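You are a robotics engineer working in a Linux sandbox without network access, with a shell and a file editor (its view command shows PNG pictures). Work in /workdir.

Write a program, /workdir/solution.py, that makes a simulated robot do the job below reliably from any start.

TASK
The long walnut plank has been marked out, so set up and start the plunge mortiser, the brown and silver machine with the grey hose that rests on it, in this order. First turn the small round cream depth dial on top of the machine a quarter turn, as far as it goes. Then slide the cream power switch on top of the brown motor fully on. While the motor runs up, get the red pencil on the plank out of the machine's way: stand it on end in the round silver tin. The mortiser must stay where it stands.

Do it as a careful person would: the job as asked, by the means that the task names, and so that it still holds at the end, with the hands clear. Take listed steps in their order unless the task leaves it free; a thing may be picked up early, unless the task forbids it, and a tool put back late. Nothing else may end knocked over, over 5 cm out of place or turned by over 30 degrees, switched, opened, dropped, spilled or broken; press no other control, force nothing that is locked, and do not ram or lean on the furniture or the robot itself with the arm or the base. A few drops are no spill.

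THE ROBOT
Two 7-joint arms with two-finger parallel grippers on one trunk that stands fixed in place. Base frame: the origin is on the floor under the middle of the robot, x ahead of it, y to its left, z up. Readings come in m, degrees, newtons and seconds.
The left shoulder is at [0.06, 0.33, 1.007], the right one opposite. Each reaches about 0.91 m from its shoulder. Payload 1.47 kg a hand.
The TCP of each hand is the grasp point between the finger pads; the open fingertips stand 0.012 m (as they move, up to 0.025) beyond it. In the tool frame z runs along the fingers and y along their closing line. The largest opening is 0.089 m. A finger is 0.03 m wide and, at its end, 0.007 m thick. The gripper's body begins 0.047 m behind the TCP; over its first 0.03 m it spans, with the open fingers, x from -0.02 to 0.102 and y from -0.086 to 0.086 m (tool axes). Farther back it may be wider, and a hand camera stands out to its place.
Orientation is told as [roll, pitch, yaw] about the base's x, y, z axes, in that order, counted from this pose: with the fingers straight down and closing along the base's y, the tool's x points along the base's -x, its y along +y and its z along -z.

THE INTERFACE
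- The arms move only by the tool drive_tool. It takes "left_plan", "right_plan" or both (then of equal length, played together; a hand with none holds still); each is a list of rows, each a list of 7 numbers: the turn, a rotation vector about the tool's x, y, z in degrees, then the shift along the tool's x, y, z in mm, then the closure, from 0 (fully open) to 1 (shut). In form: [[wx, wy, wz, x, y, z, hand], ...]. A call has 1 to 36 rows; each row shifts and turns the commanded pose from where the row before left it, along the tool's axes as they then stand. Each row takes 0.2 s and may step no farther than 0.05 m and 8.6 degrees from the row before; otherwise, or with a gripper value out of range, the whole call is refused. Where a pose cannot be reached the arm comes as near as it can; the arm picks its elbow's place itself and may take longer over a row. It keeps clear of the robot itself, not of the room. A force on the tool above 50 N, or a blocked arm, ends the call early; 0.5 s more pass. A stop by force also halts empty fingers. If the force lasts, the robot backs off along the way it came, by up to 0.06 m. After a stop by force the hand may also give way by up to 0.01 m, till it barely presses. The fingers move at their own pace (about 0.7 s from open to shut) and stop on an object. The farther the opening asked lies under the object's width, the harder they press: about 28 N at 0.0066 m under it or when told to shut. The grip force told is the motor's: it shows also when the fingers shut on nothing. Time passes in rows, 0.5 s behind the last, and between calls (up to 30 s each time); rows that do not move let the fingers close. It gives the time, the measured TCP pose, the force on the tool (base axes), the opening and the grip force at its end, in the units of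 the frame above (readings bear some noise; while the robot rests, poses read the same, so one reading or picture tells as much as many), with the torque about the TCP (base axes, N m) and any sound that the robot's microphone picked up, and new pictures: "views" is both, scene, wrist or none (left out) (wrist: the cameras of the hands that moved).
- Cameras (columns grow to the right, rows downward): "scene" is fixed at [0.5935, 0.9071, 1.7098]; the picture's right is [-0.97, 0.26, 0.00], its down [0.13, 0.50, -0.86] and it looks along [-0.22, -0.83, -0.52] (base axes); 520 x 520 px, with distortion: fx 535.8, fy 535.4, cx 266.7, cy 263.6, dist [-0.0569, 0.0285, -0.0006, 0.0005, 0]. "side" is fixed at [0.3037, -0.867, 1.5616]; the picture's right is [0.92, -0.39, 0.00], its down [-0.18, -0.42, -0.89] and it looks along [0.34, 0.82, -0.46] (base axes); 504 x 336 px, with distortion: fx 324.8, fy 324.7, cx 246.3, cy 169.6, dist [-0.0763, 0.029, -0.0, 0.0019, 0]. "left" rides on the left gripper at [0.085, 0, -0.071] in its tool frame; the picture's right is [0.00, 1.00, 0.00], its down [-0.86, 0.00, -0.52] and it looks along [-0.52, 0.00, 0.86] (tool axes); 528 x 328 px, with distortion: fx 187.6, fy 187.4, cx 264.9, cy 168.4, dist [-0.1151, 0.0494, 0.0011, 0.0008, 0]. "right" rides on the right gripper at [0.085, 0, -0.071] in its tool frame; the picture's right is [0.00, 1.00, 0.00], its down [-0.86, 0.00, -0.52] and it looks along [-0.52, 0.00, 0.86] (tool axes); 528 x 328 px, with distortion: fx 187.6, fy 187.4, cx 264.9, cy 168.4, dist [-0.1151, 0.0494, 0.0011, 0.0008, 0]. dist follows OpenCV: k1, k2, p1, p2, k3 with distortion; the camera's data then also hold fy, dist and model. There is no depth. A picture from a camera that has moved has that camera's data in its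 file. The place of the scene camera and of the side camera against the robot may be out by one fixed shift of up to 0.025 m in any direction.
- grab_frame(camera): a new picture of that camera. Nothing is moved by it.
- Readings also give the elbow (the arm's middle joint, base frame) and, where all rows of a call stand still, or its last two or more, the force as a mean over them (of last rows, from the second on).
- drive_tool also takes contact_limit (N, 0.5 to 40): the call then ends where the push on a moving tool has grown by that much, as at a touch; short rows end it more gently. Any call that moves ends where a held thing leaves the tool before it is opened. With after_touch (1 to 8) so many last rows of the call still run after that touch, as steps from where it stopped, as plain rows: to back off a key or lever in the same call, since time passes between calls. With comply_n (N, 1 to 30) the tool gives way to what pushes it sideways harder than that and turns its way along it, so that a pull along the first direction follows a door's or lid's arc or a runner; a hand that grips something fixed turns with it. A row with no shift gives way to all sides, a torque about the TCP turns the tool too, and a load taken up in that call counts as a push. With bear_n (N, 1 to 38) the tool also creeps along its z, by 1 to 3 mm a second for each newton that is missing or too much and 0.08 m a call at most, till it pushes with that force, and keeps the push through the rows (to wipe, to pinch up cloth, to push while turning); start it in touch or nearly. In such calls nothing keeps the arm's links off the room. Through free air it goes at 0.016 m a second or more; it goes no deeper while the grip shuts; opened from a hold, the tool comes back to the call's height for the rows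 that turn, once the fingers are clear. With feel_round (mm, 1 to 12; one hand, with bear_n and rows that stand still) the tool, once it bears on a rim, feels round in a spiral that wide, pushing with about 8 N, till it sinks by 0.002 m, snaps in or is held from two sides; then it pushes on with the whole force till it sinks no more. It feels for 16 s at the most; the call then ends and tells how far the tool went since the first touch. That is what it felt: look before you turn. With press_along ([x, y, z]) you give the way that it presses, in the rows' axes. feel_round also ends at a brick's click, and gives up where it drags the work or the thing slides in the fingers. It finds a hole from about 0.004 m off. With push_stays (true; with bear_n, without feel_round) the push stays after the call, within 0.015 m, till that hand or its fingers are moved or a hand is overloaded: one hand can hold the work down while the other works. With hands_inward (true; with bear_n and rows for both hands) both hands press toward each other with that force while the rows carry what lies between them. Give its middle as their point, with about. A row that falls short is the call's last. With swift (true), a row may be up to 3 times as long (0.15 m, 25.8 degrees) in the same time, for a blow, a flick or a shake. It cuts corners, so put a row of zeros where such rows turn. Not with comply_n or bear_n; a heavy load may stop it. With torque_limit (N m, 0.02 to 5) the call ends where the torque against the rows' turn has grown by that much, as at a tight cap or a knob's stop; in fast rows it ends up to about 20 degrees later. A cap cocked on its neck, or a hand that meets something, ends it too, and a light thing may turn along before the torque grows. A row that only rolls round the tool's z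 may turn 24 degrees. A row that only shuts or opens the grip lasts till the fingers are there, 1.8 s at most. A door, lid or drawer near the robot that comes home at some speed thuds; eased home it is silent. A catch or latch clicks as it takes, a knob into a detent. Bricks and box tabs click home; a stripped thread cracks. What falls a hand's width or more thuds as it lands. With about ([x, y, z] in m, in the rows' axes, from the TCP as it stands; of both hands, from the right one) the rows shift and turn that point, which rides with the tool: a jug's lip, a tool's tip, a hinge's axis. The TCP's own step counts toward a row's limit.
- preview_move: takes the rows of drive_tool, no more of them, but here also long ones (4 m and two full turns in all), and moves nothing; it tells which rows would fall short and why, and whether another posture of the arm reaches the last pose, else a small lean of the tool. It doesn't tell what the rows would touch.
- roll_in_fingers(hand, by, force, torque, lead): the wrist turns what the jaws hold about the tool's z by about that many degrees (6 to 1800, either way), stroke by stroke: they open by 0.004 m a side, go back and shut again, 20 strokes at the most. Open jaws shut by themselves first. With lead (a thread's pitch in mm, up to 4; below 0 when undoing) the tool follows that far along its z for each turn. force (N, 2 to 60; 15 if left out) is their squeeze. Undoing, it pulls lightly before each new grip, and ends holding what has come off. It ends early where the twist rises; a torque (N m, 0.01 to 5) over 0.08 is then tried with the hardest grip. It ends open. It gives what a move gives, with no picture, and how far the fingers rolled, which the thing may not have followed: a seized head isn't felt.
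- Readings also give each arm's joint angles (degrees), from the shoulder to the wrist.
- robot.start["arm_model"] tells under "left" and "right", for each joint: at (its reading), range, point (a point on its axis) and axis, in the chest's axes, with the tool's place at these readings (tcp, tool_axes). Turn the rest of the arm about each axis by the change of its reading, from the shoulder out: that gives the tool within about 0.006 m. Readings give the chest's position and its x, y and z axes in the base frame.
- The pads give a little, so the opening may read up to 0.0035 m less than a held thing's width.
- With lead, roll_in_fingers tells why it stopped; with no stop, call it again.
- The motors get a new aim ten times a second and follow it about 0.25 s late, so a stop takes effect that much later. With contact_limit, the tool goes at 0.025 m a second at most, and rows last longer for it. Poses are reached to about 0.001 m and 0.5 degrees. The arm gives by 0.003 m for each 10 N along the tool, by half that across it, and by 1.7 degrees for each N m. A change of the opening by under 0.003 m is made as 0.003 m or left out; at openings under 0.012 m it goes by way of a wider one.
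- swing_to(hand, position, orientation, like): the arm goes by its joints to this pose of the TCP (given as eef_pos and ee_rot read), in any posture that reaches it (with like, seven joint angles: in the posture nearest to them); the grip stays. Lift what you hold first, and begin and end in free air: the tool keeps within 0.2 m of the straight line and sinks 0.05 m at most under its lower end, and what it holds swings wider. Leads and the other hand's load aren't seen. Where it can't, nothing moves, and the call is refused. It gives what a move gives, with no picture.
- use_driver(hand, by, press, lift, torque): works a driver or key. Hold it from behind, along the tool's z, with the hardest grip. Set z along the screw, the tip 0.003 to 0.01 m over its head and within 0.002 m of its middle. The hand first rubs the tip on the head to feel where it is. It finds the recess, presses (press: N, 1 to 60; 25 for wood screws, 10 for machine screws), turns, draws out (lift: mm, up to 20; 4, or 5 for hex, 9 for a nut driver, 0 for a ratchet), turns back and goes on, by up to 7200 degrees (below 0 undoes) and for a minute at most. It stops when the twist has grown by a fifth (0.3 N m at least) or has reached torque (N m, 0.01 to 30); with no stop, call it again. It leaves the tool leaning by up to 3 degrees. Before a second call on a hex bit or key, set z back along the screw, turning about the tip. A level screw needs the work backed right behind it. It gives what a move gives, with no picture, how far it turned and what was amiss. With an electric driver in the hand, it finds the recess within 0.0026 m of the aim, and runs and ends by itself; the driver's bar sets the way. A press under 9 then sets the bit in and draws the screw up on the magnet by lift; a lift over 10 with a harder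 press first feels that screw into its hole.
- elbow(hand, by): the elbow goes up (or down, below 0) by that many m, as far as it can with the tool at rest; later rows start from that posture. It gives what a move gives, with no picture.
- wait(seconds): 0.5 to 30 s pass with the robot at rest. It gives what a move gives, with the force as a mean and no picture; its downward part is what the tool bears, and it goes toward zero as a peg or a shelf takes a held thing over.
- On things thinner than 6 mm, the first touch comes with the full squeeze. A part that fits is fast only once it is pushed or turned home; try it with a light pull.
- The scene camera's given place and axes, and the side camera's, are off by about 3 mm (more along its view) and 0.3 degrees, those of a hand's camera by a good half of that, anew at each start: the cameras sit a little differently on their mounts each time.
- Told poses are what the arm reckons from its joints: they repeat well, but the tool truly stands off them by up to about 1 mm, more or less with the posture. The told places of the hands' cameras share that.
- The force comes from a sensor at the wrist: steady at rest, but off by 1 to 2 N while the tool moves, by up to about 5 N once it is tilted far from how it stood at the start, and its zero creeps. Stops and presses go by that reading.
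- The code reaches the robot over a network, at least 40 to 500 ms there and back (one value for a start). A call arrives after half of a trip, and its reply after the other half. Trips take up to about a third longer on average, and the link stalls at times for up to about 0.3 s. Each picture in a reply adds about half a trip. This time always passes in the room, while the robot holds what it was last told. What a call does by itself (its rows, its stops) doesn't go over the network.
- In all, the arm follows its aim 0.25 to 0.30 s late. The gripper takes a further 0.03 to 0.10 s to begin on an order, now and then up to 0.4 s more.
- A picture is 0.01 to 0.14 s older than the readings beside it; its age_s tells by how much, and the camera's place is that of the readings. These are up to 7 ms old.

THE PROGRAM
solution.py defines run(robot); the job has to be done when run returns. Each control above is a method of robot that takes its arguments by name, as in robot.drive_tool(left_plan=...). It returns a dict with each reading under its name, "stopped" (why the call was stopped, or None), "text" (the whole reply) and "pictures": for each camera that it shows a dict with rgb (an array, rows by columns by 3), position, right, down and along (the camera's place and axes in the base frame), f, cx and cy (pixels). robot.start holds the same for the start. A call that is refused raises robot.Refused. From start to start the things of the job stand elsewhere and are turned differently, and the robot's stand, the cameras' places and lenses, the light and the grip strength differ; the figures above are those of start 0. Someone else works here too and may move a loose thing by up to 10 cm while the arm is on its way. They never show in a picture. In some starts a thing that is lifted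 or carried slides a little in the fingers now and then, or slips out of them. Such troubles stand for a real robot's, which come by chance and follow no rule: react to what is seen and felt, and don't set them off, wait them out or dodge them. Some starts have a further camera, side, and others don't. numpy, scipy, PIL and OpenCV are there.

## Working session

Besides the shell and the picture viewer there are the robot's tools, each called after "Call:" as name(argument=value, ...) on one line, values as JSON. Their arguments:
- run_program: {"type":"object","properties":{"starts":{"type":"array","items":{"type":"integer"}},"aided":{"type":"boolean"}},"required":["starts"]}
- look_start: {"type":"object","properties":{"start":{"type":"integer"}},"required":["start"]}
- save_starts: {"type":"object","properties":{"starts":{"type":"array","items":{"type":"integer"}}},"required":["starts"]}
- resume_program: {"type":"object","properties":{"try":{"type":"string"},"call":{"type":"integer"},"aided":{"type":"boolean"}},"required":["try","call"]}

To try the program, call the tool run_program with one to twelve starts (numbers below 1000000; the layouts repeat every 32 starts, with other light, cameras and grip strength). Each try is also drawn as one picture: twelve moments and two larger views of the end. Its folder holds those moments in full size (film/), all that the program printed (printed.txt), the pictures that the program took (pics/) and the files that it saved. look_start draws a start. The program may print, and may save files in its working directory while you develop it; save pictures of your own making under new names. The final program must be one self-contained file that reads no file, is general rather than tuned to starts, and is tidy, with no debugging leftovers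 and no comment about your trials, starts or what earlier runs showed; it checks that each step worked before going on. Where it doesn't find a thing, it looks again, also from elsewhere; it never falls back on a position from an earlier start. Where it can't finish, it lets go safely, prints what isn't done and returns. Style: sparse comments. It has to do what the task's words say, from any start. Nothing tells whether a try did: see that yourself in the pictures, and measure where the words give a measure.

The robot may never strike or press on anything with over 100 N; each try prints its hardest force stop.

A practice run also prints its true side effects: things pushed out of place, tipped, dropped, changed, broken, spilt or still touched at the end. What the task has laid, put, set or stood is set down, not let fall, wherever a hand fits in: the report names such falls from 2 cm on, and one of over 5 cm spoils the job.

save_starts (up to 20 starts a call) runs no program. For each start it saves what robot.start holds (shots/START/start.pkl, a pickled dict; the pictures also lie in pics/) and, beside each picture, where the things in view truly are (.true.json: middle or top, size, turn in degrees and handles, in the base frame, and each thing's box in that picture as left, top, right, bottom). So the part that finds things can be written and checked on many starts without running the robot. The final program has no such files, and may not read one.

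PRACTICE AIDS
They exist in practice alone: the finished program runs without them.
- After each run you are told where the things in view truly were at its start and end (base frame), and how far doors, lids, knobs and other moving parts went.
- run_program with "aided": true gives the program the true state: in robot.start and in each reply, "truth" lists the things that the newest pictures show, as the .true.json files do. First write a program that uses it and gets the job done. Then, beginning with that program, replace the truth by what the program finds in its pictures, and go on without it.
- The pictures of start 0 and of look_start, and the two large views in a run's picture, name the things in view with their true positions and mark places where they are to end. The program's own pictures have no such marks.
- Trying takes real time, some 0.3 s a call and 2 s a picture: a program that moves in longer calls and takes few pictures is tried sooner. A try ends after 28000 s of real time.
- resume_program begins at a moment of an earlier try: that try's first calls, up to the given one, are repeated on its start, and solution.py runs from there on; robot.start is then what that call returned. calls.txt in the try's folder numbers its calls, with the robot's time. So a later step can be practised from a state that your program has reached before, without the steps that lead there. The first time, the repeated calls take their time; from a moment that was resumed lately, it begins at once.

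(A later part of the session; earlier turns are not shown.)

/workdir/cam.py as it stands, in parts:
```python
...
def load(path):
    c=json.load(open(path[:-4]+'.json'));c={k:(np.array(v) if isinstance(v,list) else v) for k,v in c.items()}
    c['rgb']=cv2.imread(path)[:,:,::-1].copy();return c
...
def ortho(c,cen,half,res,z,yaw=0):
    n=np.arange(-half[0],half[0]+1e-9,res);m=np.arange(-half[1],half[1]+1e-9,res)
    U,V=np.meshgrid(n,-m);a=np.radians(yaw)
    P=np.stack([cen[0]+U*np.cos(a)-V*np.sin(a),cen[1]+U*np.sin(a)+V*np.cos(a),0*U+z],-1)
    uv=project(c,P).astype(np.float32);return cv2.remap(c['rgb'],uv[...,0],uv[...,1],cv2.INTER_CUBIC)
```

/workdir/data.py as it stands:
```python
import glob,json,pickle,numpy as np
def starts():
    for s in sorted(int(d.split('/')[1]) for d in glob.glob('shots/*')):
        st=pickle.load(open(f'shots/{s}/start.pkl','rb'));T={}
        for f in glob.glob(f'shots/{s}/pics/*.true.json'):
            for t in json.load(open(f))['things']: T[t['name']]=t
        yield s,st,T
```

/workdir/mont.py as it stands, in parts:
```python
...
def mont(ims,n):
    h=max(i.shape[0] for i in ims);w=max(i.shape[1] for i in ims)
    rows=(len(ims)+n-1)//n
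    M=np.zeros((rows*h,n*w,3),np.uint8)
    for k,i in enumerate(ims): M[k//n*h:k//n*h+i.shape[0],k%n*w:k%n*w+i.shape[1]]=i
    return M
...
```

```bash
cd /workdir; mkdir -p src; cat > src/a_head.py <<'E'
"""Turn the mortiser's depth dial, slide its switch on, and stand the pencil in the tin."""
import itertools
from dataclasses import dataclass, replace

import cv2
import numpy as np
from scipy.optimize import least_squares
from scipy.spatial.transform import Rotation

UP = np.array([0.0, 0.0, 1.0])

# The hand, in tool axes (m).
TOOL_DOWN = np.diag([-1.0, 1.0, -1.0])
FULL_OPENING = 0.0888
TIP = 0.0247
FINGER_HALF_WIDTH = 0.015
FINGER_THICKNESS = 0.007
CAMERA_AT = np.array([0.085, 0.0, -0.071])
CAMERA_LOOKS = np.array([-0.517, 0.0, 0.856])
CAMERA_SLANT = 31.0
FLANGE_LENGTH = 0.247
WRIST_OFFSET = 0.076
ARM_STRETCH = 0.638

# The things (m). The mortiser's frame: origin on top of the dial's bar, x the way the switch slides.
SEARCH_HEIGHT = 1.075
DIAL_ABOVE_PLANK = 0.127
BAR_HEIGHT = 0.011
SWITCH_BEHIND_DIAL = 0.046
SWITCH_TRAVEL = 0.014
RIDGE_AHEAD = 0.004
PLATE_BELOW_BAR = 0.010
PENCIL_LENGTH = 0.172
PENCIL_RADIUS = 0.004
PENCIL_RED = 0.142
TIN_RADIUS = 0.029
TIN_HEIGHT = 0.090
TIN_FLOOR = 0.004


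class Failed(Exception):
    pass


# ---------------------------------------------------------------- geometry

def unit(v):
    return np.asarray(v, float) / np.linalg.norm(v)


def heading(degrees):
    a = np.radians(degrees)
    return np.stack([np.cos(a), np.sin(a), np.zeros_like(a)], -1)


def bearing(v):
    return np.degrees(np.arctan2(v[1], v[0]))


def wrap(degrees, period=360.0):
    return (degrees + period / 2) % period - period / 2


def turn(axis, degrees):
    x, y, z = axis
    k = np.array([[0, -z, y], [z, 0, -x], [-y, x, 0]])
    a = np.radians(degrees)
    return np.eye(3) + np.sin(a) * k + (1 - np.cos(a)) * k @ k


def rotation_between(a, b):
    """Rotation vector (degrees, in a's axes) from orientation a to b."""
    return Rotation.from_matrix(a.T @ b).as_rotvec(degrees=True)


def tool_axes(yaw, tilt=0.0, toward=None):
    """Fingers down with the camera's side at `yaw`, then tilted to point toward the bearing `toward`."""
    toward = yaw if toward is None else toward
    return turn(heading(toward - 90), tilt) @ turn(UP, yaw + 180) @ TOOL_DOWN


def finger_drop(axes, opening):
    """How far the lowest finger corner lies under the point midway between the fingertips."""
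    return abs(axes[2, 0]) * FINGER_HALF_WIDTH + abs(axes[2, 1]) * (opening / 2 + FINGER_THICKNESS)


@dataclass
class Frame:
    origin: np.ndarray
    yaw: float

    def to_base(self, points):
        return np.asarray(points, float) @ turn(UP, self.yaw).T + self.origin

    def to_local(self, points):
        return (np.asarray(points, float) - self.origin) @ turn(UP, self.yaw)


E
cat > src/b_vision.py <<'E'
# ---------------------------------------------------------------- pictures

def grid(xs, ys, z=0.0):
    x, y = np.meshgrid(xs, ys)
    return np.stack([x, y, np.full_like(x, z)], -1)


class View:
    """A picture with its camera. `hidden` marks the pixels that show the camera's own hand."""

    def __init__(self, picture, shift=(0.0, 0.0, 0.0)):
        self.rgb = np.asarray(picture["rgb"], np.float32)[..., :3]
        self.position = np.asarray(picture["position"], float) + shift
        self.axes = np.array([picture["right"], picture["down"], picture["along"]], float)
        self.focal = np.array([picture["f"], picture.get("fy", picture["f"])])
        self.centre = np.array([picture["cx"], picture["cy"]])
        self.dist = np.asarray(picture.get("dist", np.zeros(5)), float)
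        self.hidden = np.zeros(self.rgb.shape[:2], np.uint8)

    def project(self, points):
        d = (np.asarray(points, float) - self.position) @ self.axes.T
        depth = np.maximum(d[..., 2], 1e-3)
        x, y = np.clip(d[..., 0] / depth, -3, 3), np.clip(d[..., 1] / depth, -3, 3)
        k1, k2, p1, p2, k3 = self.dist
        r = x * x + y * y
        gain = 1 + r * (k1 + r * (k2 + r * k3))
        bent = np.stack([x * gain + 2 * p1 * x * y + p2 * (r + 2 * x * x),
                         y * gain + p1 * (r + 2 * y * y) + 2 * p2 * x * y], -1)
        return np.where(d[..., 2:] > 1e-3, bent * self.focal + self.centre, -1e3)

    def sample(self, points):
        """Colours at a 2-D array of base points, and whether each is in sight."""
        pixels = self.project(points).astype(np.float32)
        colours = cv2.remap(self.rgb, pixels, None, cv2.INTER_LINEAR, borderMode=cv2.BORDER_REPLICATE)
        return colours, cv2.remap(self.hidden, pixels, None, cv2.INTER_NEAREST, borderValue=1) == 0

    def hide_hand(self, tcp, axes, opening):
        half = opening / 2
        tip = 0.014 if opening > 0.08 else TIP + 0.002
        parts = [[(x, y, -0.043) for x in (-0.03, 0.024) for y in (-0.06, 0.06)]]
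        for side in (-1, 1):
            for levels in (((tip, 0.010), (-0.02, 0.020)), ((-0.02, 0.020), (-0.045, 0.055))):
                parts.append([(x, side * (half + y), z) for x in (-0.018, 0.018)
                              for z, thick in levels for y in (-0.002, thick)])
        for part in parts:
            corners = self.project(tcp + np.array(part) @ axes.T)
            cv2.fillConvexPoly(self.hidden, cv2.convexHull(corners.round().astype(np.int32)), 1)

    def on_level(self, point, z):
        """Where the line of sight through `point` meets the level z."""
        ray = point - self.position
        return self.position + ray * (z - self.position[2]) / ray[2]


def lightness(colours):
    return np.log(colours.mean(-1) + 15)


def redness(colours):
    return (colours[..., 0] - colours[..., 1]) / (colours[..., 0] + colours[..., 1] + 20)


def peaks(score, spacing, floor, count):
    tops = (score >= cv2.dilate(score, np.ones((spacing, spacing), np.uint8))) & (score > floor)
    return sorted(zip(*np.nonzero(tops)), key=lambda rc: -score[rc])[:count]


def correlation(values, model):
    values, model = values - values.mean(-1, keepdims=True), model - model.mean()
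    return values @ model / (np.linalg.norm(values, axis=-1) * np.linalg.norm(model) + 1e-6)


def mortiser_model():
    """Points on the mortiser's top with the lightness and redness to expect there."""
    motor = grid(np.arange(-0.070, 0.025, 0.003), np.arange(-0.021, 0.022, 0.003), -0.013).reshape(-1, 3)
    x, y = motor[:, 0], motor[:, 1]
    bar = (abs(x) < 0.013) & (abs(y) < 0.004)
    plate = (abs(x + SWITCH_BEHIND_DIAL) < 0.011) & (abs(y) < 0.008)
    disc = (np.hypot(x, y) < 0.015) & ~bar
    motor[bar, 2], motor[plate, 2] = -0.002, -0.008
    neck = grid(np.arange(-0.19, -0.09, 0.005), [-0.008, 0.0, 0.008], -0.04).reshape(-1, 3)
    bridge = grid(np.arange(0.088, 0.11, 0.007), np.arange(-0.04, 0.041, 0.01), 0.008).reshape(-1, 3)
    light = np.r_[np.where(bar | plate, 1.0, np.where(disc, -0.1, 0.0)), np.zeros(len(neck)), np.ones(len(bridge))]
    red = np.r_[np.where(bar | plate | disc, 0.0, 1.0), np.ones(len(neck)), np.zeros(len(bridge))]
    return np.vstack([motor, neck, bridge]), light, red


def find_mortiser(view):
    """Rough frame of the mortiser from any picture, or None."""
    model, light, red = mortiser_model()

    def best_fit(places, yaws):
        frames = [Frame(p, yaw) for p in places for yaw in yaws]
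        colours, seen = view.sample(np.array([f.to_base(model) for f in frames]))
        score = (correlation(lightness(colours), light) + correlation(redness(colours), red)) / 2 * seen.mean(-1)
        return score.max(), frames[score.argmax()]

    points = grid(np.arange(0.2, 1.1, 0.002), np.arange(-0.9, 0.9, 0.002), SEARCH_HEIGHT)
    colours, seen = view.sample(points)
    level = lightness(colours)
    spots = (cv2.GaussianBlur(level, None, 2) - cv2.GaussianBlur(level, None, 7)) * seen
    fits = [best_fit([points[rc]], np.arange(0, 360, 7.5)) for rc in peaks(spots, 9, 0.1, 120)]
    nudges = grid(np.arange(-0.008, 0.009, 0.002), np.arange(-0.008, 0.009, 0.002)).reshape(-1, 3)
    fits = [best_fit(f.origin + nudges, f.yaw + np.arange(-8, 9, 2))
            for _, f in sorted(fits, key=lambda fit: -fit[0])[:4]]
    score, frame = max(fits, key=lambda fit: fit[0], default=(0, None))
    DEBUG.append(sorted([round(float(f[0]), 2) for f in fits])[::-1])
    return frame if score > 0.55 else None


@dataclass
class Controls:
    dial: np.ndarray
    bar_yaw: float
    switch: np.ndarray


def find_controls(view, machine):
    """The cream bar and the cream slider in a picture from close above, or None."""
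    step = 0.0005
    points = machine.to_base(grid(np.arange(-0.11, 0.07, step), np.arange(-0.06, 0.06, step)))
    colours, seen = view.sample(points)
    level = cv2.GaussianBlur(colours[..., 1], None, 1)
    rise = cv2.morphologyEx(level, cv2.MORPH_TOPHAT, np.ones((61, 61), np.uint8))
    found = []
    for share in (0.45, 0.33, 0.22, 0.6):
        count, labels = cv2.connectedComponents((rise > share * np.percentile(rise, 99)).astype(np.uint8))
        bars, plates = [], []
        for label in range(1, count):
            blob = labels == label
            if not 500 < blob.sum() < 3200 or not seen[blob].all():
                continue
            spread, directions = np.linalg.eigh(np.cov(points[blob][:, :2].T))
            width, length = np.sqrt(12 * spread)
            middle = points[blob].mean(0)
            if 0.022 < length < 0.036 and 0.006 < width < 0.0135:
                bars.append((middle, bearing(directions[:, 1])))
            elif 0.018 < length < 0.033 and 0.014 < width < 0.024:
                plates.append(middle)
        found += [Controls(dial, yaw, plate) for (dial, yaw), plate in itertools.product(bars, plates)
                  if 0.024 < np.linalg.norm(dial - plate) < 0.056]
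        if found:
            return min(found, key=lambda c: np.linalg.norm(c.dial - machine.origin))
    return None


def bench_grid(machine, step, height, near=None, radius=0.0):
    """Points at a height above the plank: all round the mortiser, or within `radius` of `near`."""
    if near is None:
        xs, ys = np.arange(-0.14, 0.30, step), np.arange(-0.90, 0.50, step)
    else:
        x, y, _ = machine.to_local(near)
        xs, ys = np.arange(x - radius, x + radius, step), np.arange(y - radius, y + radius, step)
    return machine.to_base(grid(xs, ys, height - DIAL_ABOVE_PLANK))


@dataclass
class Pencil:
    middle: np.ndarray
    along: np.ndarray
    whole: bool = True


def red_line(view, starts, ends, count=48):
    """How much redder than its two flanks each segment is along its length; NaN where out of sight."""
    points = starts[:, None] + np.linspace(0, 1, count)[:, None] * (ends - starts)[:, None]
    sight = points - view.position
    across = np.cross(sight, (ends - starts)[:, None])
    reach = 0.007 + 1.5 * np.linalg.norm(sight, axis=-1, keepdims=True) / view.focal[0]
    across *= reach / (np.linalg.norm(across, axis=-1, keepdims=True) + 1e-9)
    colours, seen = view.sample(points)
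    flanks = np.maximum(redness(view.sample(points + across)[0]), redness(view.sample(points - across)[0]))
    return np.where(seen, redness(colours) - flanks, np.nan)


def find_pencil(view, machine, near=None, radius=0.22):
    """The pencil lying on the plank, or None."""
    step = 0.002
    points = bench_grid(machine, step, PENCIL_RADIUS, near, radius)
    colours, seen = view.sample(points)
    red = cv2.GaussianBlur(redness(colours), None, 0.6)
    ridge = cv2.morphologyEx(red, cv2.MORPH_TOPHAT, cv2.getStructuringElement(cv2.MORPH_ELLIPSE, (11, 11)))
    ridge = np.clip(ridge - 0.03, 0, 0.15) * seen
    half = int(PENCIL_RED / step / 2)
    responses = []
    for angle in range(0, 180, 4):
        kernel = np.zeros((2 * half + 1,) * 2, np.float32)
        dx, dy = (heading(angle)[:2] * half).round().astype(int)
        cv2.line(kernel, (half - dx, half - dy), (half + dx, half + dy), 1.0)
        responses.append(cv2.filter2D(ridge, -1, kernel / kernel.sum(), borderType=cv2.BORDER_CONSTANT))
    responses = np.array(responses)
    fits = [fit_pencil(view, points[r, c], machine.yaw + 4 * responses[:, r, c].argmax())
            for r, c in peaks(responses.max(0), 21, 0.03, 8)]
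    DEBUG.append(sorted([round(float(f[0]), 2) for f in fits])[::-1][:3])
    score, pencil = max(fits, key=lambda fit: fit[0], default=(0, None))
    return pencil if score > 0.07 else None


def fit_pencil(view, middle, yaw):
    offsets = np.arange(-0.005, 0.0051, 0.0005)
    for _ in range(2):
        along, across = heading(yaw), heading(yaw + 90)
        a, b = (m.ravel()[:, None] for m in np.meshgrid(offsets, offsets))
        starts, ends = middle - 0.06 * along + a * across, middle + 0.06 * along + b * across
        fit = np.nan_to_num(red_line(view, starts, ends)).clip(0).mean(1)
        weight = np.clip(fit - 0.75 * fit.max(), 1e-9, None)
        start, end = (np.average(p, 0, weight) for p in (starts, ends))
        middle, yaw = (start + end) / 2, bearing(end - start)
    along = heading(yaw)
    stations = np.arange(-150, 151) * 0.001
    profile = red_line(view, (middle - 0.15 * along)[None], (middle + 0.15 * along)[None], len(stations))[0]
    profile = np.nan_to_num(profile)
    strength = np.percentile(profile[80:221], 60)
    red = profile > max(0.4 * strength, 0.03)
    window = np.convolve(red, np.ones(int(PENCIL_RED * 1000)), "same")
    centre = stations[window >= window.max() - 1].mean()
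    beyond = red[abs(stations - centre) > PENCIL_LENGTH / 2 + 0.005].mean()
    cover = window.max() / (PENCIL_RED * 1000)
    return strength * cover * (1 - beyond) ** 2, Pencil(middle + centre * along, along, cover > 0.88)


def rim_score(view, centres):
    """How well a ring brighter than a grey inside shows all round each centre."""
    spokes = heading(np.arange(0, 360, 10.0))
    rings = [view.sample(centres[:, None] + r * spokes) for r in TIN_RADIUS + np.array([-0.012, -0.005, 0, 0.003])]
    (core, _), (inside, seen_in), (rim, _), (outside, seen_out) = rings
    edge = np.maximum(lightness(rim), lightness(outside)) - lightness(inside)
    seen = seen_in & seen_out
    edge = np.sort(np.where(seen, edge.clip(-0.1, 0.5), 0), 1)
    colourful = np.median(abs(redness(core)), 1)
    return (edge[:, 4:20].mean(1) + edge.mean(1)) / 2 * np.clip(1.6 - colourful / 0.1, 0, 1)


def find_tin(view, machine, near=None, radius=0.15):
    """The middle of the tin's rim, or None."""
    points = bench_grid(machine, 0.004, TIN_HEIGHT, near, radius)
    score = np.array([rim_score(view, row) for row in points], np.float32)
    nudges = grid(np.arange(-0.004, 0.0041, 0.001), np.arange(-0.004, 0.0041, 0.001)).reshape(-1, 3)
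    fits = []
    for rc in peaks(score, 7, 0.05, 6):
        fine = rim_score(view, points[rc] + nudges)
        fits.append((fine.max(), np.average(points[rc] + nudges, 0, np.clip(fine - 0.9 * fine.max(), 1e-9, None))))
    DEBUG.append(sorted([round(float(f[0]), 2) for f in fits])[::-1][:3])
    score, rim = max(fits, key=lambda fit: fit[0], default=(0, None))
    return rim if score > 0.15 else None


DEBUG = []
E
cat > tv.py <<'E'
import sys,time
exec(open('src/a_head.py').read()+open('src/b_vision.py').read())
from data import starts
for s,st,T in starts():
    if len(sys.argv)>1 and s not in map(int,sys.argv[1:]): continue
    for cam in ('scene','side'):
        v=View(st['pictures'][cam]);DEBUG.clear();t0=time.time()
        m=find_mortiser(v);d=np.array(T['depth stop dial']['centre']);yaw=bearing(T['mortiser power switch']['axis'])
        o=f'{s} {cam[:2]} M {DEBUG[0][:3]} '
        if m is None: o+='NONE'
        else:
            e=(m.origin-d)[:2];o+=f'{np.linalg.norm(e)*1000:.0f} {wrap(m.yaw-yaw):.0f}'
            p=find_pencil(v,m);o+=f' P {DEBUG[1]} '+('NONE' if p is None else f"{np.linalg.norm((p.middle-T['pencil']['centre'])[:2]-e)*1000:.0f} {wrap(bearing(p.along)-T['pencil']['yaw'],180):.0f} {int(p.whole)}")
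            t=find_tin(v,m);o+=f' T {DEBUG[2]} '+('NONE' if t is None else f"{np.linalg.norm((t-T['brush pot']['top'])[:2]-e)*1000:.0f}")
        print(o,f'{time.time()-t0:.1f}s')
E
python tv.py > tv.txt; grep " sc " tv.txt; grep " si " tv.txt | head -30
```

```text
0 sc M [0.68, 0.57, 0.55] 33 -6 P [0.21] 14 -0 1 T [0.5, 0.27, 0.27] 14 2.1s
1 sc M [0.79, 0.48, 0.43] 31 2 P [0.33, 0.06, 0.06] 5 0 1 T [0.5, 0.5, 0.25] 11 1.9s
2 sc M [0.61, 0.42, 0.39] 31 8 P [0.34] 16 1 1 T [0.5, 0.21, 0.2] 18 1.7s
3 sc M [0.87, 0.43, 0.37] 11 0 P [0.24] 5 0 1 T [0.5, 0.28, 0.28] 9 1.6s
4 sc M [0.8, 0.47, 0.41] 22 2 P [0.14, 0.06, 0.06] 10 -0 1 T [0.5, 0.19, 0.18] 4 1.5s
5 sc M [0.84, 0.43, 0.42] 16 0 P [0.16, 0.05, 0.05] 8 -0 1 T [0.49, 0.24, 0.23] 4 1.5s
6 sc M [0.77, 0.53, 0.4] 4 2 P [0.3, 0.07] 4 0 1 T [0.5, 0.26, 0.23] 8 1.4s
7 sc M [0.81, 0.5, 0.47] 11 0 P [0.35, 0.04] 6 -0 1 T [0.5, 0.29, 0.23] 3 1.4s
8 sc M [0.73, 0.55, 0.44] 29 2 P [0.33] 7 -0 1 T [0.5, 0.19, 0.18] 9 1.4s
9 sc M [0.81, 0.49, 0.44] 24 0 P [0.3, 0.07, 0.07] 6 -0 1 T [0.5, 0.27, 0.19] 3 1.4s
10 sc M [0.71, 0.49, 0.48] 22 0 P [0.3] 11 -1 1 T [0.5, 0.35, 0.22] 18 1.3s
11 sc M [0.76, 0.56, 0.45] 12 -2 P [0.26] 7 1 1 T [0.5, 0.35, 0.26] 3 1.2s
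12 sc M [0.76, 0.54, 0.48] 15 4 P [0.32, 0.03] 8 0 1 T [0.46, 0.18, 0.17] 5 1.3s
13 sc M [0.76, 0.53, 0.45] 21 4 P [0.3, 0.04, 0.0] 12 -1 1 T [0.49, 0.26, 0.21] 10 1.3s
14 sc M [0.61, 0.52, 0.43] 32 6 P [0.32] 7 -0 1 T [0.5, 0.22, 0.21] 12 1.2s
15 sc M [0.81, 0.52, 0.5] 7 -2 P [0.31] 0 0 1 T [0.5, 0.28, 0.24] 8 1.2s
16 sc M [0.82, 0.37, 0.36] 3 0 P [0.24] 7 0 1 T [0.5, 0.33, 0.21] 8 1.2s
17 sc M [0.76, 0.51, 0.44] 22 0 P [0.33, 0.06] 3 -1 1 T [0.5, 0.3, 0.18] 6 1.2s
18 sc M [0.69, 0.53, 0.52] 5 -2 P [0.38, 0.02, 0.0] 3 -0 1 T [0.5, 0.21, 0.21] 18 1.2s
19 sc M [0.62, 0.58, 0.54] 11 8 P [0.36] 15 -1 1 T [0.5, 0.22, 0.2] 14 1.2s
20 sc M [0.64, 0.56, 0.48] 39 8 P [0.37, -0.0, 0.0] 16 1 1 T [0.5, 0.25, 0.24] 16 1.2s
21 sc M [0.62, 0.57, 0.45] 44 8 P [0.34, 0.0, 0.0] 14 -1 1 T [0.5, 0.27, 0.22] 17 1.2s
22 sc M [0.72, 0.38, 0.35] 20 2 P [0.37, 0.09, 0.09] 9 0 1 T [0.5, 0.5, 0.29] 12 1.3s
23 sc M [0.83, 0.39, 0.36] 27 0 P [0.35, 0.03, 0.03] 7 -0 1 T [0.5, 0.26, 0.21] 6 1.3s
24 sc M [0.85, 0.41, 0.4] 6 0 P [0.28, 0.04, 0.04] 3 0 1 T [0.5, 0.24, 0.24] 10 1.3s
26 sc M [0.62, 0.53, 0.45] 17 8 P [0.29, 0.0, 0.0] 11 1 1 T [0.5, 0.21, 0.2] 18 1.2s
27 sc M [0.72, 0.52, 0.44] 13 0 P [0.34] 9 0 1 T [0.5, 0.28, 0.26] 13 1.2s
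28 sc M [0.72, 0.55, 0.51] 4 2 P [0.33, 0.0, -0.0] 8 -1 1 T [0.5, 0.19, 0.18] 7 1.2s
29 sc M [0.83, 0.4, 0.39] 7 0 P [0.34] 5 0 1 T [0.5, 0.24, 0.2] 2 1.1s
30 sc M [0.81, 0.4, 0.39] 22 0 P [0.38] 9 0 1 T [0.5, 0.38, 0.32] 7 1.1s
31 sc M [0.64, 0.55, 0.47] 21 4 P [0.36] 8 -0 1 T [0.5, 0.21, 0.2] 9 1.1s
32 sc M [0.62, 0.55, 0.44] 28 2 P [0.13] 12 1 1 T [0.5, 0.24, 0.21] 10 1.1s
33 sc M [0.79, 0.52, 0.47] 22 -2 P [0.21, 0.0] 3 -0 1 T [0.5, 0.23, 0.22] 11 1.1s
34 sc M [0.8, 0.4, 0.38] 22 0 P [0.34] 17 0 1 T [0.5, 0.28, 0.27] 18 1.1s
35 sc M [0.81, 0.41, 0.4] 6 2 P [0.29, 0.06, 0.06] 6 1 1 T [0.5, 0.21, 0.2] 9 1.1s
36 sc M [0.83, 0.43, 0.4] 7 2 P [0.26, 0.06, 0.06] 10 -1 1 T [0.5, 0.29, 0.22] 6 1.1s
37 sc M [0.77, 0.46, 0.45] 26 0 P [0.35, 0.07, 0.07] 9 -0 1 T [0.48, 0.22, 0.19] 8 1.1s
38 sc M [0.83, 0.49, 0.45] 17 -2 P [0.31] 4 1 1 T [0.5, 0.23, 0.22] 6 1.1s
39 sc M [0.85, 0.36, 0.35] 16 0 P [0.35] 8 1 1 T [0.5, 0.29, 0.26] 9 1.1s
40 sc M [0.78, 0.51, 0.46] 14 -2 P [0.28] 8 1 1 T [0.45, 0.22, 0.22] 8 1.3s
41 sc M [0.81, 0.44, 0.43] 32 2 P [0.23] 11 0 1 T [0.5, 0.22, 0.2] 11 1.1s
42 sc M [0.76, 0.5, 0.48] 9 -2 P [0.24, 0.02, 0.01] 8 -2 1 T [0.5, 0.32, 0.29] 13 1.1s
43 sc M [0.83, 0.46, 0.44] 20 2 P [0.31, 0.04] 11 0 1 T [0.34, 0.23, 0.2] 6 1.3s
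44 sc M [0.67, 0.55, 0.54] 16 2 P [0.31] 7 0 1 T [0.5, 0.29, 0.22] 3 1.7s
45 sc M [0.83, 0.48, 0.48] 14 0 P [0.31, 0.0, 0.0] 8 -0 1 T [0.5, 0.5, 0.27] 1 1.7s
46 sc M [0.64, 0.49, 0.48] 34 8 P [] NONE T [0.47, 0.18, 0.17] 12 1.7s
47 sc M [0.84, 0.41, 0.4] 25 2 P [0.3] 5 0 1 T [0.5, 0.31, 0.26] 9 1.5s
48 sc M [0.73, 0.46, 0.43] 25 0 P [0.33, 0.05, 0.05] 9 0 1 T [0.5, 0.27, 0.25] 8 1.9s
49 sc M [0.79, 0.37, 0.36] 10 -2 P [0.23] 6 -1 1 T [0.5, 0.23, 0.19] 2 1.8s
50 sc M [0.69, 0.57, 0.5] 21 8 P [0.33] 8 0 1 T [0.48, 0.21, 0.2] 13 2.0s
51 sc M [0.75, 0.54, 0.54] 16 2 P [0.34, 0.0, 0.0] 9 -1 1 T [0.34, 0.22, 0.21] 5 2.0s
52 sc M [0.76, 0.52, 0.46] 26 2 P [0.35, 0.04, 0.04] 11 1 1 T [0.45, 0.21, 0.2] 11 2.1s
53 sc M [0.78, 0.5, 0.45] 28 2 P [0.33, 0.05, 0.05] 5 0 1 T [0.48, 0.22, 0.21] 9 2.6s
54 sc M [0.83, 0.4, 0.39] 9 2 P [0.38] 7 0 1 T [0.5, 0.26, 0.23] 7 1.9s
55 sc M [0.73, 0.53, 0.43] 22 2 P [0.3, 0.05] 8 0 1 T [0.5, 0.24, 0.24] 8 2.0s
56 sc M [0.67, 0.56, 0.47] 5 -4 P [0.3] 6 0 1 T [0.5, 0.26, 0.25] 19 2.9s
58 sc M [0.78, 0.52, 0.5] 16 4 P [0.26, 0.04] 6 0 1 T [0.46, 0.18, 0.17] 8 2.2s
59 sc M [0.63, 0.53, 0.46] 37 8 P [0.18] 12 1 0 T [0.5, 0.19, 0.18] 20 2.2s
0 si M [0.6, 0.53, 0.51] 13 4 P [0.13] 15 -2 1 T [0.5, 0.19, 0.19] 16 1.8s
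1 si M [0.57, 0.47, 0.4] 67 44 P [] NONE T [0.32, 0.21, 0.2] 676 1.7s
2 si M [0.6, 0.59, 0.57] 15 -8 P [0.19] 15 0 1 T [0.37, 0.2, 0.2] 29 1.7s
3 si M [0.48, 0.46, 0.41] NONE 0.6s
4 si M [0.56, 0.4, 0.37] 36 4 P [0.31, 0.04, 0.04] 18 -0 1 T [0.5, 0.5, 0.29] 21 1.5s
5 si M [0.59, 0.47, 0.44] 56 16 P [0.31] 21 -1 1 T [0.5, 0.5, 0.5] 21 1.4s
6 si M [0.39, 0.38, 0.38] NONE 0.6s
7 si M [0.61, 0.39, 0.39] 23 -4 P [0.31] 10 0 1 T [0.49, 0.32, 0.28] 15 1.4s
8 si M [0.59, 0.4, 0.34] 14 -4 P [0.29] 7 -1 1 T [0.25, 0.25, 0.23] 22 1.3s
9 si M [0.5, 0.43, 0.4] NONE 0.5s
10 si M [0.39, 0.39, 0.39] NONE 0.5s
11 si M [0.6, 0.59, 0.49] 34 4 P [0.38, 0.07, 0.0] 7 0 1 T [0.5, 0.38, 0.26] 9 1.2s
12 si M [0.58, 0.57, 0.52] 43 26 P [0.37, 0.36, 0.36] 25 -2 1 T [0.5, 0.25, 0.24] 17 1.3s
13 si M [0.4, 0.38, 0.35] NONE 0.6s
14 si M [0.69, 0.46, 0.44] 45 2 P [0.22] 13 -1 1 T [0.5, 0.39, 0.24] 17 1.2s
15 si M [0.63, 0.43, 0.4] 22 -2 P [0.33] 6 0 1 T [0.5, 0.31, 0.26] 11 1.2s
16 si M [0.6, 0.47, 0.42] 26 -11 P [] NONE T [0.41, 0.34, 0.27] 20 1.2s
17 si M [0.68, 0.55, 0.42] 14 2 P [0.28, 0.03, 0.03] 12 -0 1 T [0.5, 0.29, 0.27] 17 1.3s
18 si M [0.49, 0.42, 0.41] NONE 0.5s
19 si M [0.56, 0.44, 0.44] 22 19 P [0.31] 23 -1 1 T [0.5, 0.32, 0.28] 22 1.2s
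20 si M [0.62, 0.54, 0.46] 28 -8 P [0.29, 0.0] 14 1 1 T [0.49, 0.18, 0.16] 24 1.2s
21 si M [0.57, 0.54, 0.54] 185 170 P [0.08] 249 -83 0 T [0.32, 0.27, 0.24] 549 1.2s
22 si M [0.71, 0.57, 0.43] 9 8 P [-0.0] NONE T [0.5, 0.26, 0.21] 14 1.2s
23 si M [0.61, 0.44, 0.43] 48 20 P [0.25] 11 -1 1 T [0.5, 0.27, 0.27] 14 1.2s
24 si M [0.64, 0.41, 0.4] 16 -2 P [0.37] 12 -0 1 T [0.49, 0.32, 0.26] 21 1.2s
26 si M [0.51, 0.48, 0.41] NONE 0.5s
27 si M [0.65, 0.61, 0.49] 11 0 P [0.24] 22 -0 1 T [0.5, 0.21, 0.2] 13 1.2s
28 si M [0.63, 0.5, 0.47] 30 0 P [0.31] 10 -2 1 T [0.5, 0.28, 0.23] 11 1.1s
29 si M [0.65, 0.54, 0.52] 29 -4 P [0.25, 0.01, 0.0] 14 -1 0 T [0.5, 0.22, 0.21] 8 1.2s
30 si M [0.61, 0.58, 0.49] 21 7 P [0.03, 0.03, 0.02] NONE T [0.5, 0.18, 0.17] 5 1.2s
```

```bash
cd /workdir; cat > src/c_plan.py <<'E'
# ---------------------------------------------------------------- planning

# Spheres (x, y, z, radius) round the hand, in tool axes from the TCP; the first four are the fingers.
HAND = np.array([(0, s * 0.016, z, 0.016) for s in (-1, 1) for z in (0.012, -0.015)]
                + [(0, s * y, z, r) for s in (-1, 1)
                   for y, z, r in ((0.045, -0.045, 0.022), (0.028, -0.07, 0.030), (0.012, -0.115, 0.040))]
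                + [(-0.043, 0, -0.095, 0.027), (0.09, 0, -0.075, 0.025), (0.06, 0, -0.1, 0.015)]
                + [(0, 0, z, 0.041) for z in (-0.16, -0.21, -0.255)])
# Boxes (low corner, high corner) round the mortiser and its hose, in the mortiser's frame.
MORTISER = np.array([[(-0.28, -0.045, -0.2), (0.06, 0.06, 0.005)],
                     [(0.06, -0.062, -0.2), (0.13, 0.062, 0.018)],
                     [(0.13, -0.06, -0.2), (0.25, 0.06, 0.0)],
                     [(-0.29, -0.088, -0.2), (-0.19, 0.15, 0.008)],
                     [(-0.19, -0.088, -0.2), (0.04, 0.0, -0.06)],
                     [(0.04, -0.080, -0.2), (0.07, 0.0, -0.02)],
                     [(-0.2, 0.06, -0.2), (0.3, 0.45, -0.03)]])


@dataclass
class Bench:
    machine: Frame
    tin: np.ndarray = None

    @property
    def plank(self):
        return self.machine.origin[2] - DIAL_ABOVE_PLANK

    def distance(self, points):
        """From each point to the mortiser or the tin."""
        local = self.machine.to_local(points)[..., None, :]
        outside = np.maximum(MORTISER[:, 0] - local, local - MORTISER[:, 1]).clip(0)
        distance = np.linalg.norm(outside, axis=-1).min(-1)
        if self.tin is not None:
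            d = points - self.tin
            side = np.linalg.norm(d[..., :2], axis=-1) - TIN_RADIUS - 0.002
            distance = np.minimum(distance, np.hypot(side.clip(0), d[..., 2].clip(0)))
        return distance


def wrist_point(shoulder, tips, axes):
    z = axes[..., 2]
    flange = tips - (TIP + FLANGE_LENGTH) * z
    out = flange - shoulder
    across = out - (out * z).sum(-1, keepdims=True) * z
    return flange - WRIST_OFFSET * across / (np.linalg.norm(across, axis=-1, keepdims=True) + 1e-9)


def stretch(shoulder, tips, axes):
    return np.linalg.norm(wrist_point(shoulder, tips, axes) - shoulder, axis=-1)


def hand_clearance(bench, tips, axes):
    """Least room round the hand; the fingers are free to touch the plank."""
    centres = tips[..., None, :] + np.einsum("...ij,kj->...ki", axes, HAND[:, :3] - (0, 0, TIP))
    above = centres[..., 4:, 2] - HAND[4:, 3] - bench.plank
    return np.minimum((bench.distance(centres) - HAND[:, 3]).min(-1), above.min(-1))


def twist(axes):
    """The bearing of the camera's side once the tool's tilt is taken out."""
    x, z = axes[..., 0], axes[..., 2]
    level = x[..., :2] + z[..., :2] * (x[..., 2] / (1 - z[..., 2]))[..., None]
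    return np.degrees(np.arctan2(level[..., 1], level[..., 0]))


def pose_cost(bench, shoulder, tips, axes, room=0.008):
    """Large where a pose is cramped, near a limit of the arm, or out of the question (inf)."""
    out = tips - shoulder
    roll = abs(wrap(twist(axes) - np.degrees(np.arctan2(out[..., 1], out[..., 0]))))
    reach = stretch(shoulder, tips, axes)
    wrist = wrist_point(shoulder, tips, axes)
    inner = np.linalg.norm((wrist - shoulder)[..., :2], axis=-1)
    clear = hand_clearance(bench, tips, axes)
    cost = (((reach - 0.615) / 0.02).clip(0) ** 2 + ((0.35 - inner) / 0.08).clip(0) ** 2
            + ((0.03 - clear) / 0.012).clip(0) ** 2 + ((roll - 120) / 30).clip(0) ** 2)
    return np.where((reach < ARM_STRETCH) & (inner > 0.22) & (clear > room) & (roll < 160), cost, np.inf)


def turns(axes, degrees):
    return Rotation.from_rotvec(axes * np.asarray(degrees, float)[..., None], degrees=True).as_matrix()


@dataclass
class Hold:
    """The pencil in the hand, in tool axes from between the fingertips: its free end and the way to it."""
    end: np.ndarray
    along: np.ndarray

    def points(self, tips, axes):
        local = self.end - np.linspace(0, PENCIL_LENGTH, 9)[:, None] * self.along
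        return tips[..., None, :] + np.einsum("...ij,kj->...ki", axes, local)


@dataclass
class Grasp:
    cost: float
    tip: np.ndarray
    axes: np.ndarray
    hold: Hold
    kind: tuple


def grasps(bench, shoulder, pencil):
    """Ways to take the pencil near one end, cheapest first; the fingers lean toward the free end."""
    options = np.array(list(itertools.product(
        (1, -1), (0.052, 0.040), (0, 8, 15, 22, 29, 35, 42), (0, 4, -4, 8, -8), (0, 12, -12, 24, -24), (0, 180))), float)
    way, offset, tilt, side, swivel, camera = options.T
    free = heading(bearing(pencil.along) + 90 * (1 - way) + swivel)
    yaw = np.degrees(np.arctan2(free[:, 1], free[:, 0]))
    axes = turns(free, side) @ turns(heading(yaw - 90), tilt) @ turns(UP, yaw + camera + 180) @ TOOL_DOWN
    place = pencil.middle - (way * offset)[:, None] * pencil.along
    tips = place + np.outer(abs(axes[:, 2, 0]) * FINGER_HALF_WIDTH - PENCIL_RADIUS, UP)
    cost = np.maximum(pose_cost(bench, shoulder, tips, axes), pose_cost(bench, shoulder, tips + 0.02 * UP, axes))
    cost += (side / 4) ** 2 + (swivel / 10) ** 2 + ((tilt - 12) / 20) ** 2 + (offset < 0.05)
    # Closing at an angle swings the pencil round; there has to be plank and room for that.
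    swept = place[:, None] + np.linspace(-0.04, 0.14, 10)[:, None] * free[:, None]
    ends_x = bench.machine.to_local(swept[:, 5])[:, 0]
    cost[(swivel != 0) & ((bench.distance(swept).min(1) < 0.012) | (abs(ends_x - 0.045) > 0.09))] = np.inf
    for i in np.argsort(cost)[:np.isfinite(cost).sum()]:
        end = place[i] + (PENCIL_LENGTH / 2 + offset[i]) * free[i]
        hold = Hold(axes[i].T @ (end - tips[i]), axes[i].T @ free[i])
        yield Grasp(cost[i], tips[i], axes[i], hold, (offset[i], tilt[i], side[i], swivel[i], camera[i]))


def insertions(bench, shoulder, hold):
    """(cost, tip, axes, direction of the pencil) with the pencil's end on the tin's floor, cheapest first."""
    toward, lean = np.array(list(itertools.product(np.arange(-180, 180, 10.0), (0.0, 6.0, 12.0)))).T
    level = unit(UP - hold.along * hold.along[2])
    in_tool = np.array([hold.along, level, np.cross(hold.along, level)])
    back = turns(heading(toward - 90), -lean)
    down, ahead = back @ -UP, np.einsum("nij,nj->ni", back, heading(toward))
    axes = np.stack([down, ahead, np.cross(down, ahead)], -1) @ in_tool
    foot = bench.tin - (TIN_HEIGHT - TIN_FLOOR) * UP + (down - down * UP) * 0.04
    tips = foot - axes @ hold.end
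    cost = np.maximum(pose_cost(bench, shoulder, tips, axes), pose_cost(bench, shoulder, tips - 0.11 * down, axes))
    tilt = np.degrees(np.arccos(-axes[:, 2, 2]))
    cost += (wrap(toward - bearing(bench.tin - shoulder)) / 45) ** 2 + (lean / 12) ** 2 + ((tilt - 70) / 8).clip(0) ** 2
    cost[tilt > 84] = np.inf
    return [(cost[i], tips[i], axes[i], down[i]) for i in np.argsort(cost)[:np.isfinite(cost).sum()]]


E
cat > tp.py <<'E'
import sys,time
exec(open('src/a_head.py').read()+open('src/b_vision.py').read()+open('src/c_plan.py').read())
from data import starts
S={'left':np.array([.06,.33,1.007]),'right':np.array([.06,-.33,1.007])}
def plan(b,p,cams=(0,180)):
    best=None
    for h in S:
        cache={}
        for g in grasps(b,S[h],p):
            if best and g.cost>best[0]: break
            if g.kind[4] not in cams: continue
            key=(g.kind[0],g.kind[1],g.kind[4])
            if key not in cache: cache[key]=insertions(b,S[h],g.hold)[:1]
            if cache[key]:
                c=g.cost+cache[key][0][0]+(2 if g.kind[4]==0 else 0)
                if best is None or c<best[0]: best=(c,h,g,cache[key][0])
    return best
def show(r):
    if r is None: return 'NONE'
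    c,h,g,i=r;return f'{c:.1f} {h[0]} {np.array(g.kind).round(3).tolist()} ins {i[0]:.1f} az {wrap(bearing(i[2][:,2])-bearing(i[1]-S[h])):.0f} tilt {np.degrees(np.arccos(-i[2][2,2])):.0f}'
rng=np.random.default_rng(0);n=[0,0,0,0]
for s,st,T in starts():
    if s>31: break
    m=Frame(np.r_[T['depth stop dial']['centre'][:2],1.076],bearing(T['mortiser power switch']['axis']))
    b=Bench(m,np.r_[T['brush pot']['top'][:2],1.039]);p=Pencil(np.array(T['pencil']['centre']),heading(T['pencil']['yaw']))
    t0=time.time();print(s,m.to_local(p.middle)[:2].round(2),m.to_local(b.tin)[:2].round(2),show(plan(b,p)),'| up:',show(plan(b,p,(180,))),round(time.time()-t0,1))
    for k in range(6):
        q=Pencil(p.middle+heading(rng.uniform(0,360))*rng.uniform(.03,.1),heading(rng.uniform(0,360)))
        if abs(m.to_local(q.middle)[0]-.045)>.07 or b.distance(q.middle+np.linspace(-.086,.086,9)[:,None]*q.along).min()<.01: continue
        n[0]+=1;r=plan(b,q);n[1]+=r is None;n[2]+=plan(b,q,(180,)) is None
        if r is None: n[3]+=not any(any(True for _ in grasps(b,S[h],q)) for h in S)
print(n)
E
python tp.py
```

```text
0 [ 0.04 -0.35] [ 0.04 -0.6 ] 1.4 r [0.052, 15.0, 4.0, 0.0, 180.0] ins 0.3 az -2 tilt 69 | up: 1.4 r [0.052, 15.0, 4.0, 0.0, 180.0] ins 0.3 az -2 tilt 69 0.3
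1 [ 0.01 -0.26] [-0.01 -0.61] 0.4 r [0.052, 22.0, 0.0, 0.0, 180.0] ins 0.0 az -1 tilt 68 | up: 0.4 r [0.052, 22.0, 0.0, 0.0, 180.0] ins 0.0 az -1 tilt 68 0.3
2 [ 0.05 -0.38] [ 0.1  -0.63] 0.3 r [0.052, 22.0, 0.0, 0.0, 180.0] ins 0.0 az 0 tilt 68 | up: 0.3 r [0.052, 22.0, 0.0, 0.0, 180.0] ins 0.0 az 0 tilt 68 0.2
3 [ 0.03 -0.31] [ 0.   -0.55] 0.7 r [0.052, 22.0, 0.0, 0.0, 180.0] ins 0.0 az -1 tilt 68 | up: 0.7 r [0.052, 22.0, 0.0, 0.0, 180.0] ins 0.0 az -1 tilt 68 0.2
4 [ 0.09 -0.21] [ 0.1 -0.6] 11.6 r [0.052, 29.0, -8.0, -24.0, 180.0] ins 0.0 az -3 tilt 61 | up: 11.6 r [0.052, 29.0, -8.0, -24.0, 180.0] ins 0.0 az -3 tilt 61 0.2
5 [ 0.01 -0.18] [ 0.12 -0.31] 2.8 r [0.052, 22.0, 0.0, 12.0, 180.0] ins 0.0 az 2 tilt 68 | up: 2.8 r [0.052, 22.0, 0.0, 12.0, 180.0] ins 0.0 az 2 tilt 68 0.3
6 [ 0.04 -0.23] [ 0.   -0.55] 0.4 r [0.052, 22.0, 0.0, 0.0, 180.0] ins 0.0 az 4 tilt 68 | up: 0.4 r [0.052, 22.0, 0.0, 0.0, 180.0] ins 0.0 az 4 tilt 68 0.3
7 [ 0.07 -0.34] [ 0.07 -0.5 ] 2.8 r [0.052, 22.0, 0.0, 12.0, 180.0] ins 0.0 az 3 tilt 68 | up: 2.8 r [0.052, 22.0, 0.0, 12.0, 180.0] ins 0.0 az 3 tilt 68 0.2
8 [ 0.02 -0.3 ] [ 0.11 -0.48] 3.4 r [0.052, 22.0, 0.0, -12.0, 180.0] ins 0.0 az -3 tilt 68 | up: 3.4 r [0.052, 22.0, 0.0, -12.0, 180.0] ins 0.0 az -3 tilt 68 0.3
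9 [ 0.08 -0.19] [ 0.02 -0.58] 3.3 r [0.052, 22.0, 0.0, -12.0, 180.0] ins 0.0 az 1 tilt 68 | up: 3.3 r [0.052, 22.0, 0.0, -12.0, 180.0] ins 0.0 az 1 tilt 68 0.3
10 [ 0.02 -0.51] [ 0.11 -0.64] 2.0 r [0.052, 22.0, 0.0, 0.0, 180.0] ins 1.7 az -54 tilt 68 | up: 2.0 r [0.052, 22.0, 0.0, 0.0, 180.0] ins 1.7 az -54 tilt 68 0.2
11 [ 0.04 -0.44] [ 0.11 -0.29] 1.1 r [0.052, 22.0, 0.0, 0.0, 180.0] ins 0.0 az -3 tilt 68 | up: 1.1 r [0.052, 22.0, 0.0, 0.0, 180.0] ins 0.0 az -3 tilt 68 0.2
12 [ 0.02 -0.38] [ 0.1  -0.28] 3.5 r [0.052, 22.0, 0.0, 0.0, 0.0] ins 1.2 az 44 tilt 68 | up: 4.8 r [0.04, 0.0, 0.0, 0.0, 180.0] ins 2.3 az 4 tilt 78 0.2
13 [ 0.06 -0.36] [-0.01 -0.55] 0.3 r [0.052, 15.0, 0.0, 0.0, 180.0] ins 0.3 az -2 tilt 69 | up: 0.3 r [0.052, 15.0, 0.0, 0.0, 180.0] ins 0.3 az -2 tilt 69 0.2
14 [ 0.06 -0.3 ] [ 0.1  -0.68] 0.9 r [0.052, 29.0, 0.0, 0.0, 180.0] ins 0.0 az 2 tilt 61 | up: 0.9 r [0.052, 29.0, 0.0, 0.0, 180.0] ins 0.0 az 2 tilt 61 0.2
15 [-0.04 -0.33] [ 0.08 -0.43] 0.3 r [0.052, 22.0, 0.0, 0.0, 180.0] ins 0.0 az -3 tilt 68 | up: 0.3 r [0.052, 22.0, 0.0, 0.0, 180.0] ins 0.0 az -3 tilt 68 0.2
16 [ 0.06 -0.36] [ 0.05 -0.54] 2.4 r [0.052, 22.0, 0.0, 0.0, 180.0] ins 2.2 az 61 tilt 68 | up: 2.4 r [0.052, 22.0, 0.0, 0.0, 180.0] ins 2.2 az 61 tilt 68 0.2
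17 [ 0.08 -0.23] [ 0.06 -0.65] 5.0 l [0.052, 22.0, -4.0, -12.0, 180.0] ins 0.9 az 1 tilt 68 | up: 5.0 l [0.052, 22.0, -4.0, -12.0, 180.0] ins 0.9 az 1 tilt 68 0.3
18 [ 0.07 -0.18] [ 0.03 -0.55] 2.7 r [0.052, 22.0, 0.0, -12.0, 180.0] ins 0.0 az 3 tilt 68 | up: 2.7 r [0.052, 22.0, 0.0, -12.0, 180.0] ins 0.0 az 3 tilt 68 0.3
19 [ 0.02 -0.38] [ 0.07 -0.5 ] 2.0 r [0.052, 22.0, 0.0, 0.0, 180.0] ins 0.0 az -2 tilt 68 | up: 2.0 r [0.052, 22.0, 0.0, 0.0, 180.0] ins 0.0 az -2 tilt 68 0.2
20 [ 0.05 -0.32] [ 0.08 -0.44] 3.1 r [0.052, 22.0, 0.0, 12.0, 180.0] ins 0.0 az 1 tilt 68 | up: 3.1 r [0.052, 22.0, 0.0, 12.0, 180.0] ins 0.0 az 1 tilt 68 0.2
21 [ 0.05 -0.35] [ 0.06 -0.49] 1.2 r [0.052, 22.0, 0.0, 0.0, 180.0] ins 0.0 az -2 tilt 68 | up: 1.2 r [0.052, 22.0, 0.0, 0.0, 180.0] ins 0.0 az -2 tilt 68 0.2
22 [ 0.03 -0.25] [ 0.03 -0.43] 2.7 r [0.052, 22.0, 0.0, 0.0, 180.0] ins 2.5 az -68 tilt 68 | up: 2.7 r [0.052, 22.0, 0.0, 0.0, 180.0] ins 2.5 az -68 tilt 68 0.2
23 [ 0.02 -0.15] [ 0.06 -0.29] NONE | up: NONE 0.2
24 [ 0.06 -0.44] [-0.   -0.67] 2.5 r [0.052, 15.0, -4.0, 0.0, 180.0] ins 0.3 az -2 tilt 69 | up: 2.5 r [0.052, 15.0, -4.0, 0.0, 180.0] ins 0.3 az -2 tilt 69 0.1
26 [ 0.08 -0.48] [ 0.02 -0.71] 1.3 r [0.052, 15.0, 0.0, 0.0, 180.0] ins 0.3 az -3 tilt 69 | up: 1.3 r [0.052, 15.0, 0.0, 0.0, 180.0] ins 0.3 az -3 tilt 69 0.2
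27 [ 0.09 -0.2 ] [ 0.  -0.6] 5.9 r [0.052, 35.0, 0.0, -12.0, 180.0] ins 0.0 az 3 tilt 55 | up: 5.9 r [0.052, 35.0, 0.0, -12.0, 180.0] ins 0.0 az 3 tilt 55 0.1
28 [ 0.01 -0.14] [ 0.01 -0.4 ] 8.5 l [0.052, 22.0, 8.0, 12.0, 180.0] ins 0.4 az 3 tilt 68 | up: 8.5 l [0.052, 22.0, 8.0, 12.0, 180.0] ins 0.4 az 3 tilt 68 0.2
29 [ 0.02 -0.41] [ 0.07 -0.31] 5.4 r [0.052, 29.0, 0.0, -12.0, 180.0] ins 2.0 az 59 tilt 61 | up: 5.4 r [0.052, 29.0, 0.0, -12.0, 180.0] ins 2.0 az 59 tilt 61 0.2
30 [ 0.05 -0.16] [ 0.05 -0.25] NONE | up: NONE 0.1
31 [ 0.08 -0.32] [-0.02 -0.59] 1.2 r [0.052, 15.0, 0.0, 0.0, 180.0] ins 0.8 az -2 tilt 69 | up: 1.2 r [0.052, 15.0, 0.0, 0.0, 180.0] ins 0.8 az -2 tilt 69 0.2
[120, 2, 3, 2]
```

```bash
cd /workdir; cat > t6.py <<'E'
from cam import *;from mont import mont
ims=[];d=np.array([.68,.185,0])
def gridl(im,st):
    im=(255*(im[:,:,::-1]/255.)**.65).astype(np.uint8).copy()
    for k in range(0,im.shape[1],st): cv2.line(im,(k,0),(k,999),(0,160,0),1)
    for k in range(0,im.shape[0],st): cv2.line(im,(0,k),(999,k),(0,160,0),1)
    return im
for n,z in (('003_left',.99),('004_left',.99)):
    c=load(f'runs/003_start0/pics/{n}.png');c['position']=c['position']-[.003,0,0]
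    ims.append(gridl(ortho(c,(.68-.04,.185-.02),(.2,.1),.0005,z),40))
for f in ('runs/003_start0/pics/012_right.png','runs/003_start0/pics/015_right.png'):
    c=load(f)
    U,V=np.meshgrid(np.arange(-.24,.16,.0005),np.arange(1.11,.91,-.0005))
    P=d+U[...,None]*[1,0,0]+V[...,None]*[0,0,1]+[0,-.065,0];uv=project(c,P).astype(np.float32)
    ims.append(gridl(cv2.remap(c['rgb'],uv[...,0],uv[...,1],cv2.INTER_CUBIC),40))
c=load('runs/003_start0/pics/008_left.png');ims[3]=gridl(ortho(c,(.68-.04,.185-.02),(.2,.1),.0005,.99),40)
cv2.imwrite('v/a.png',mont(ims,2))
E
python t6.py
```

```text
(no output)
```

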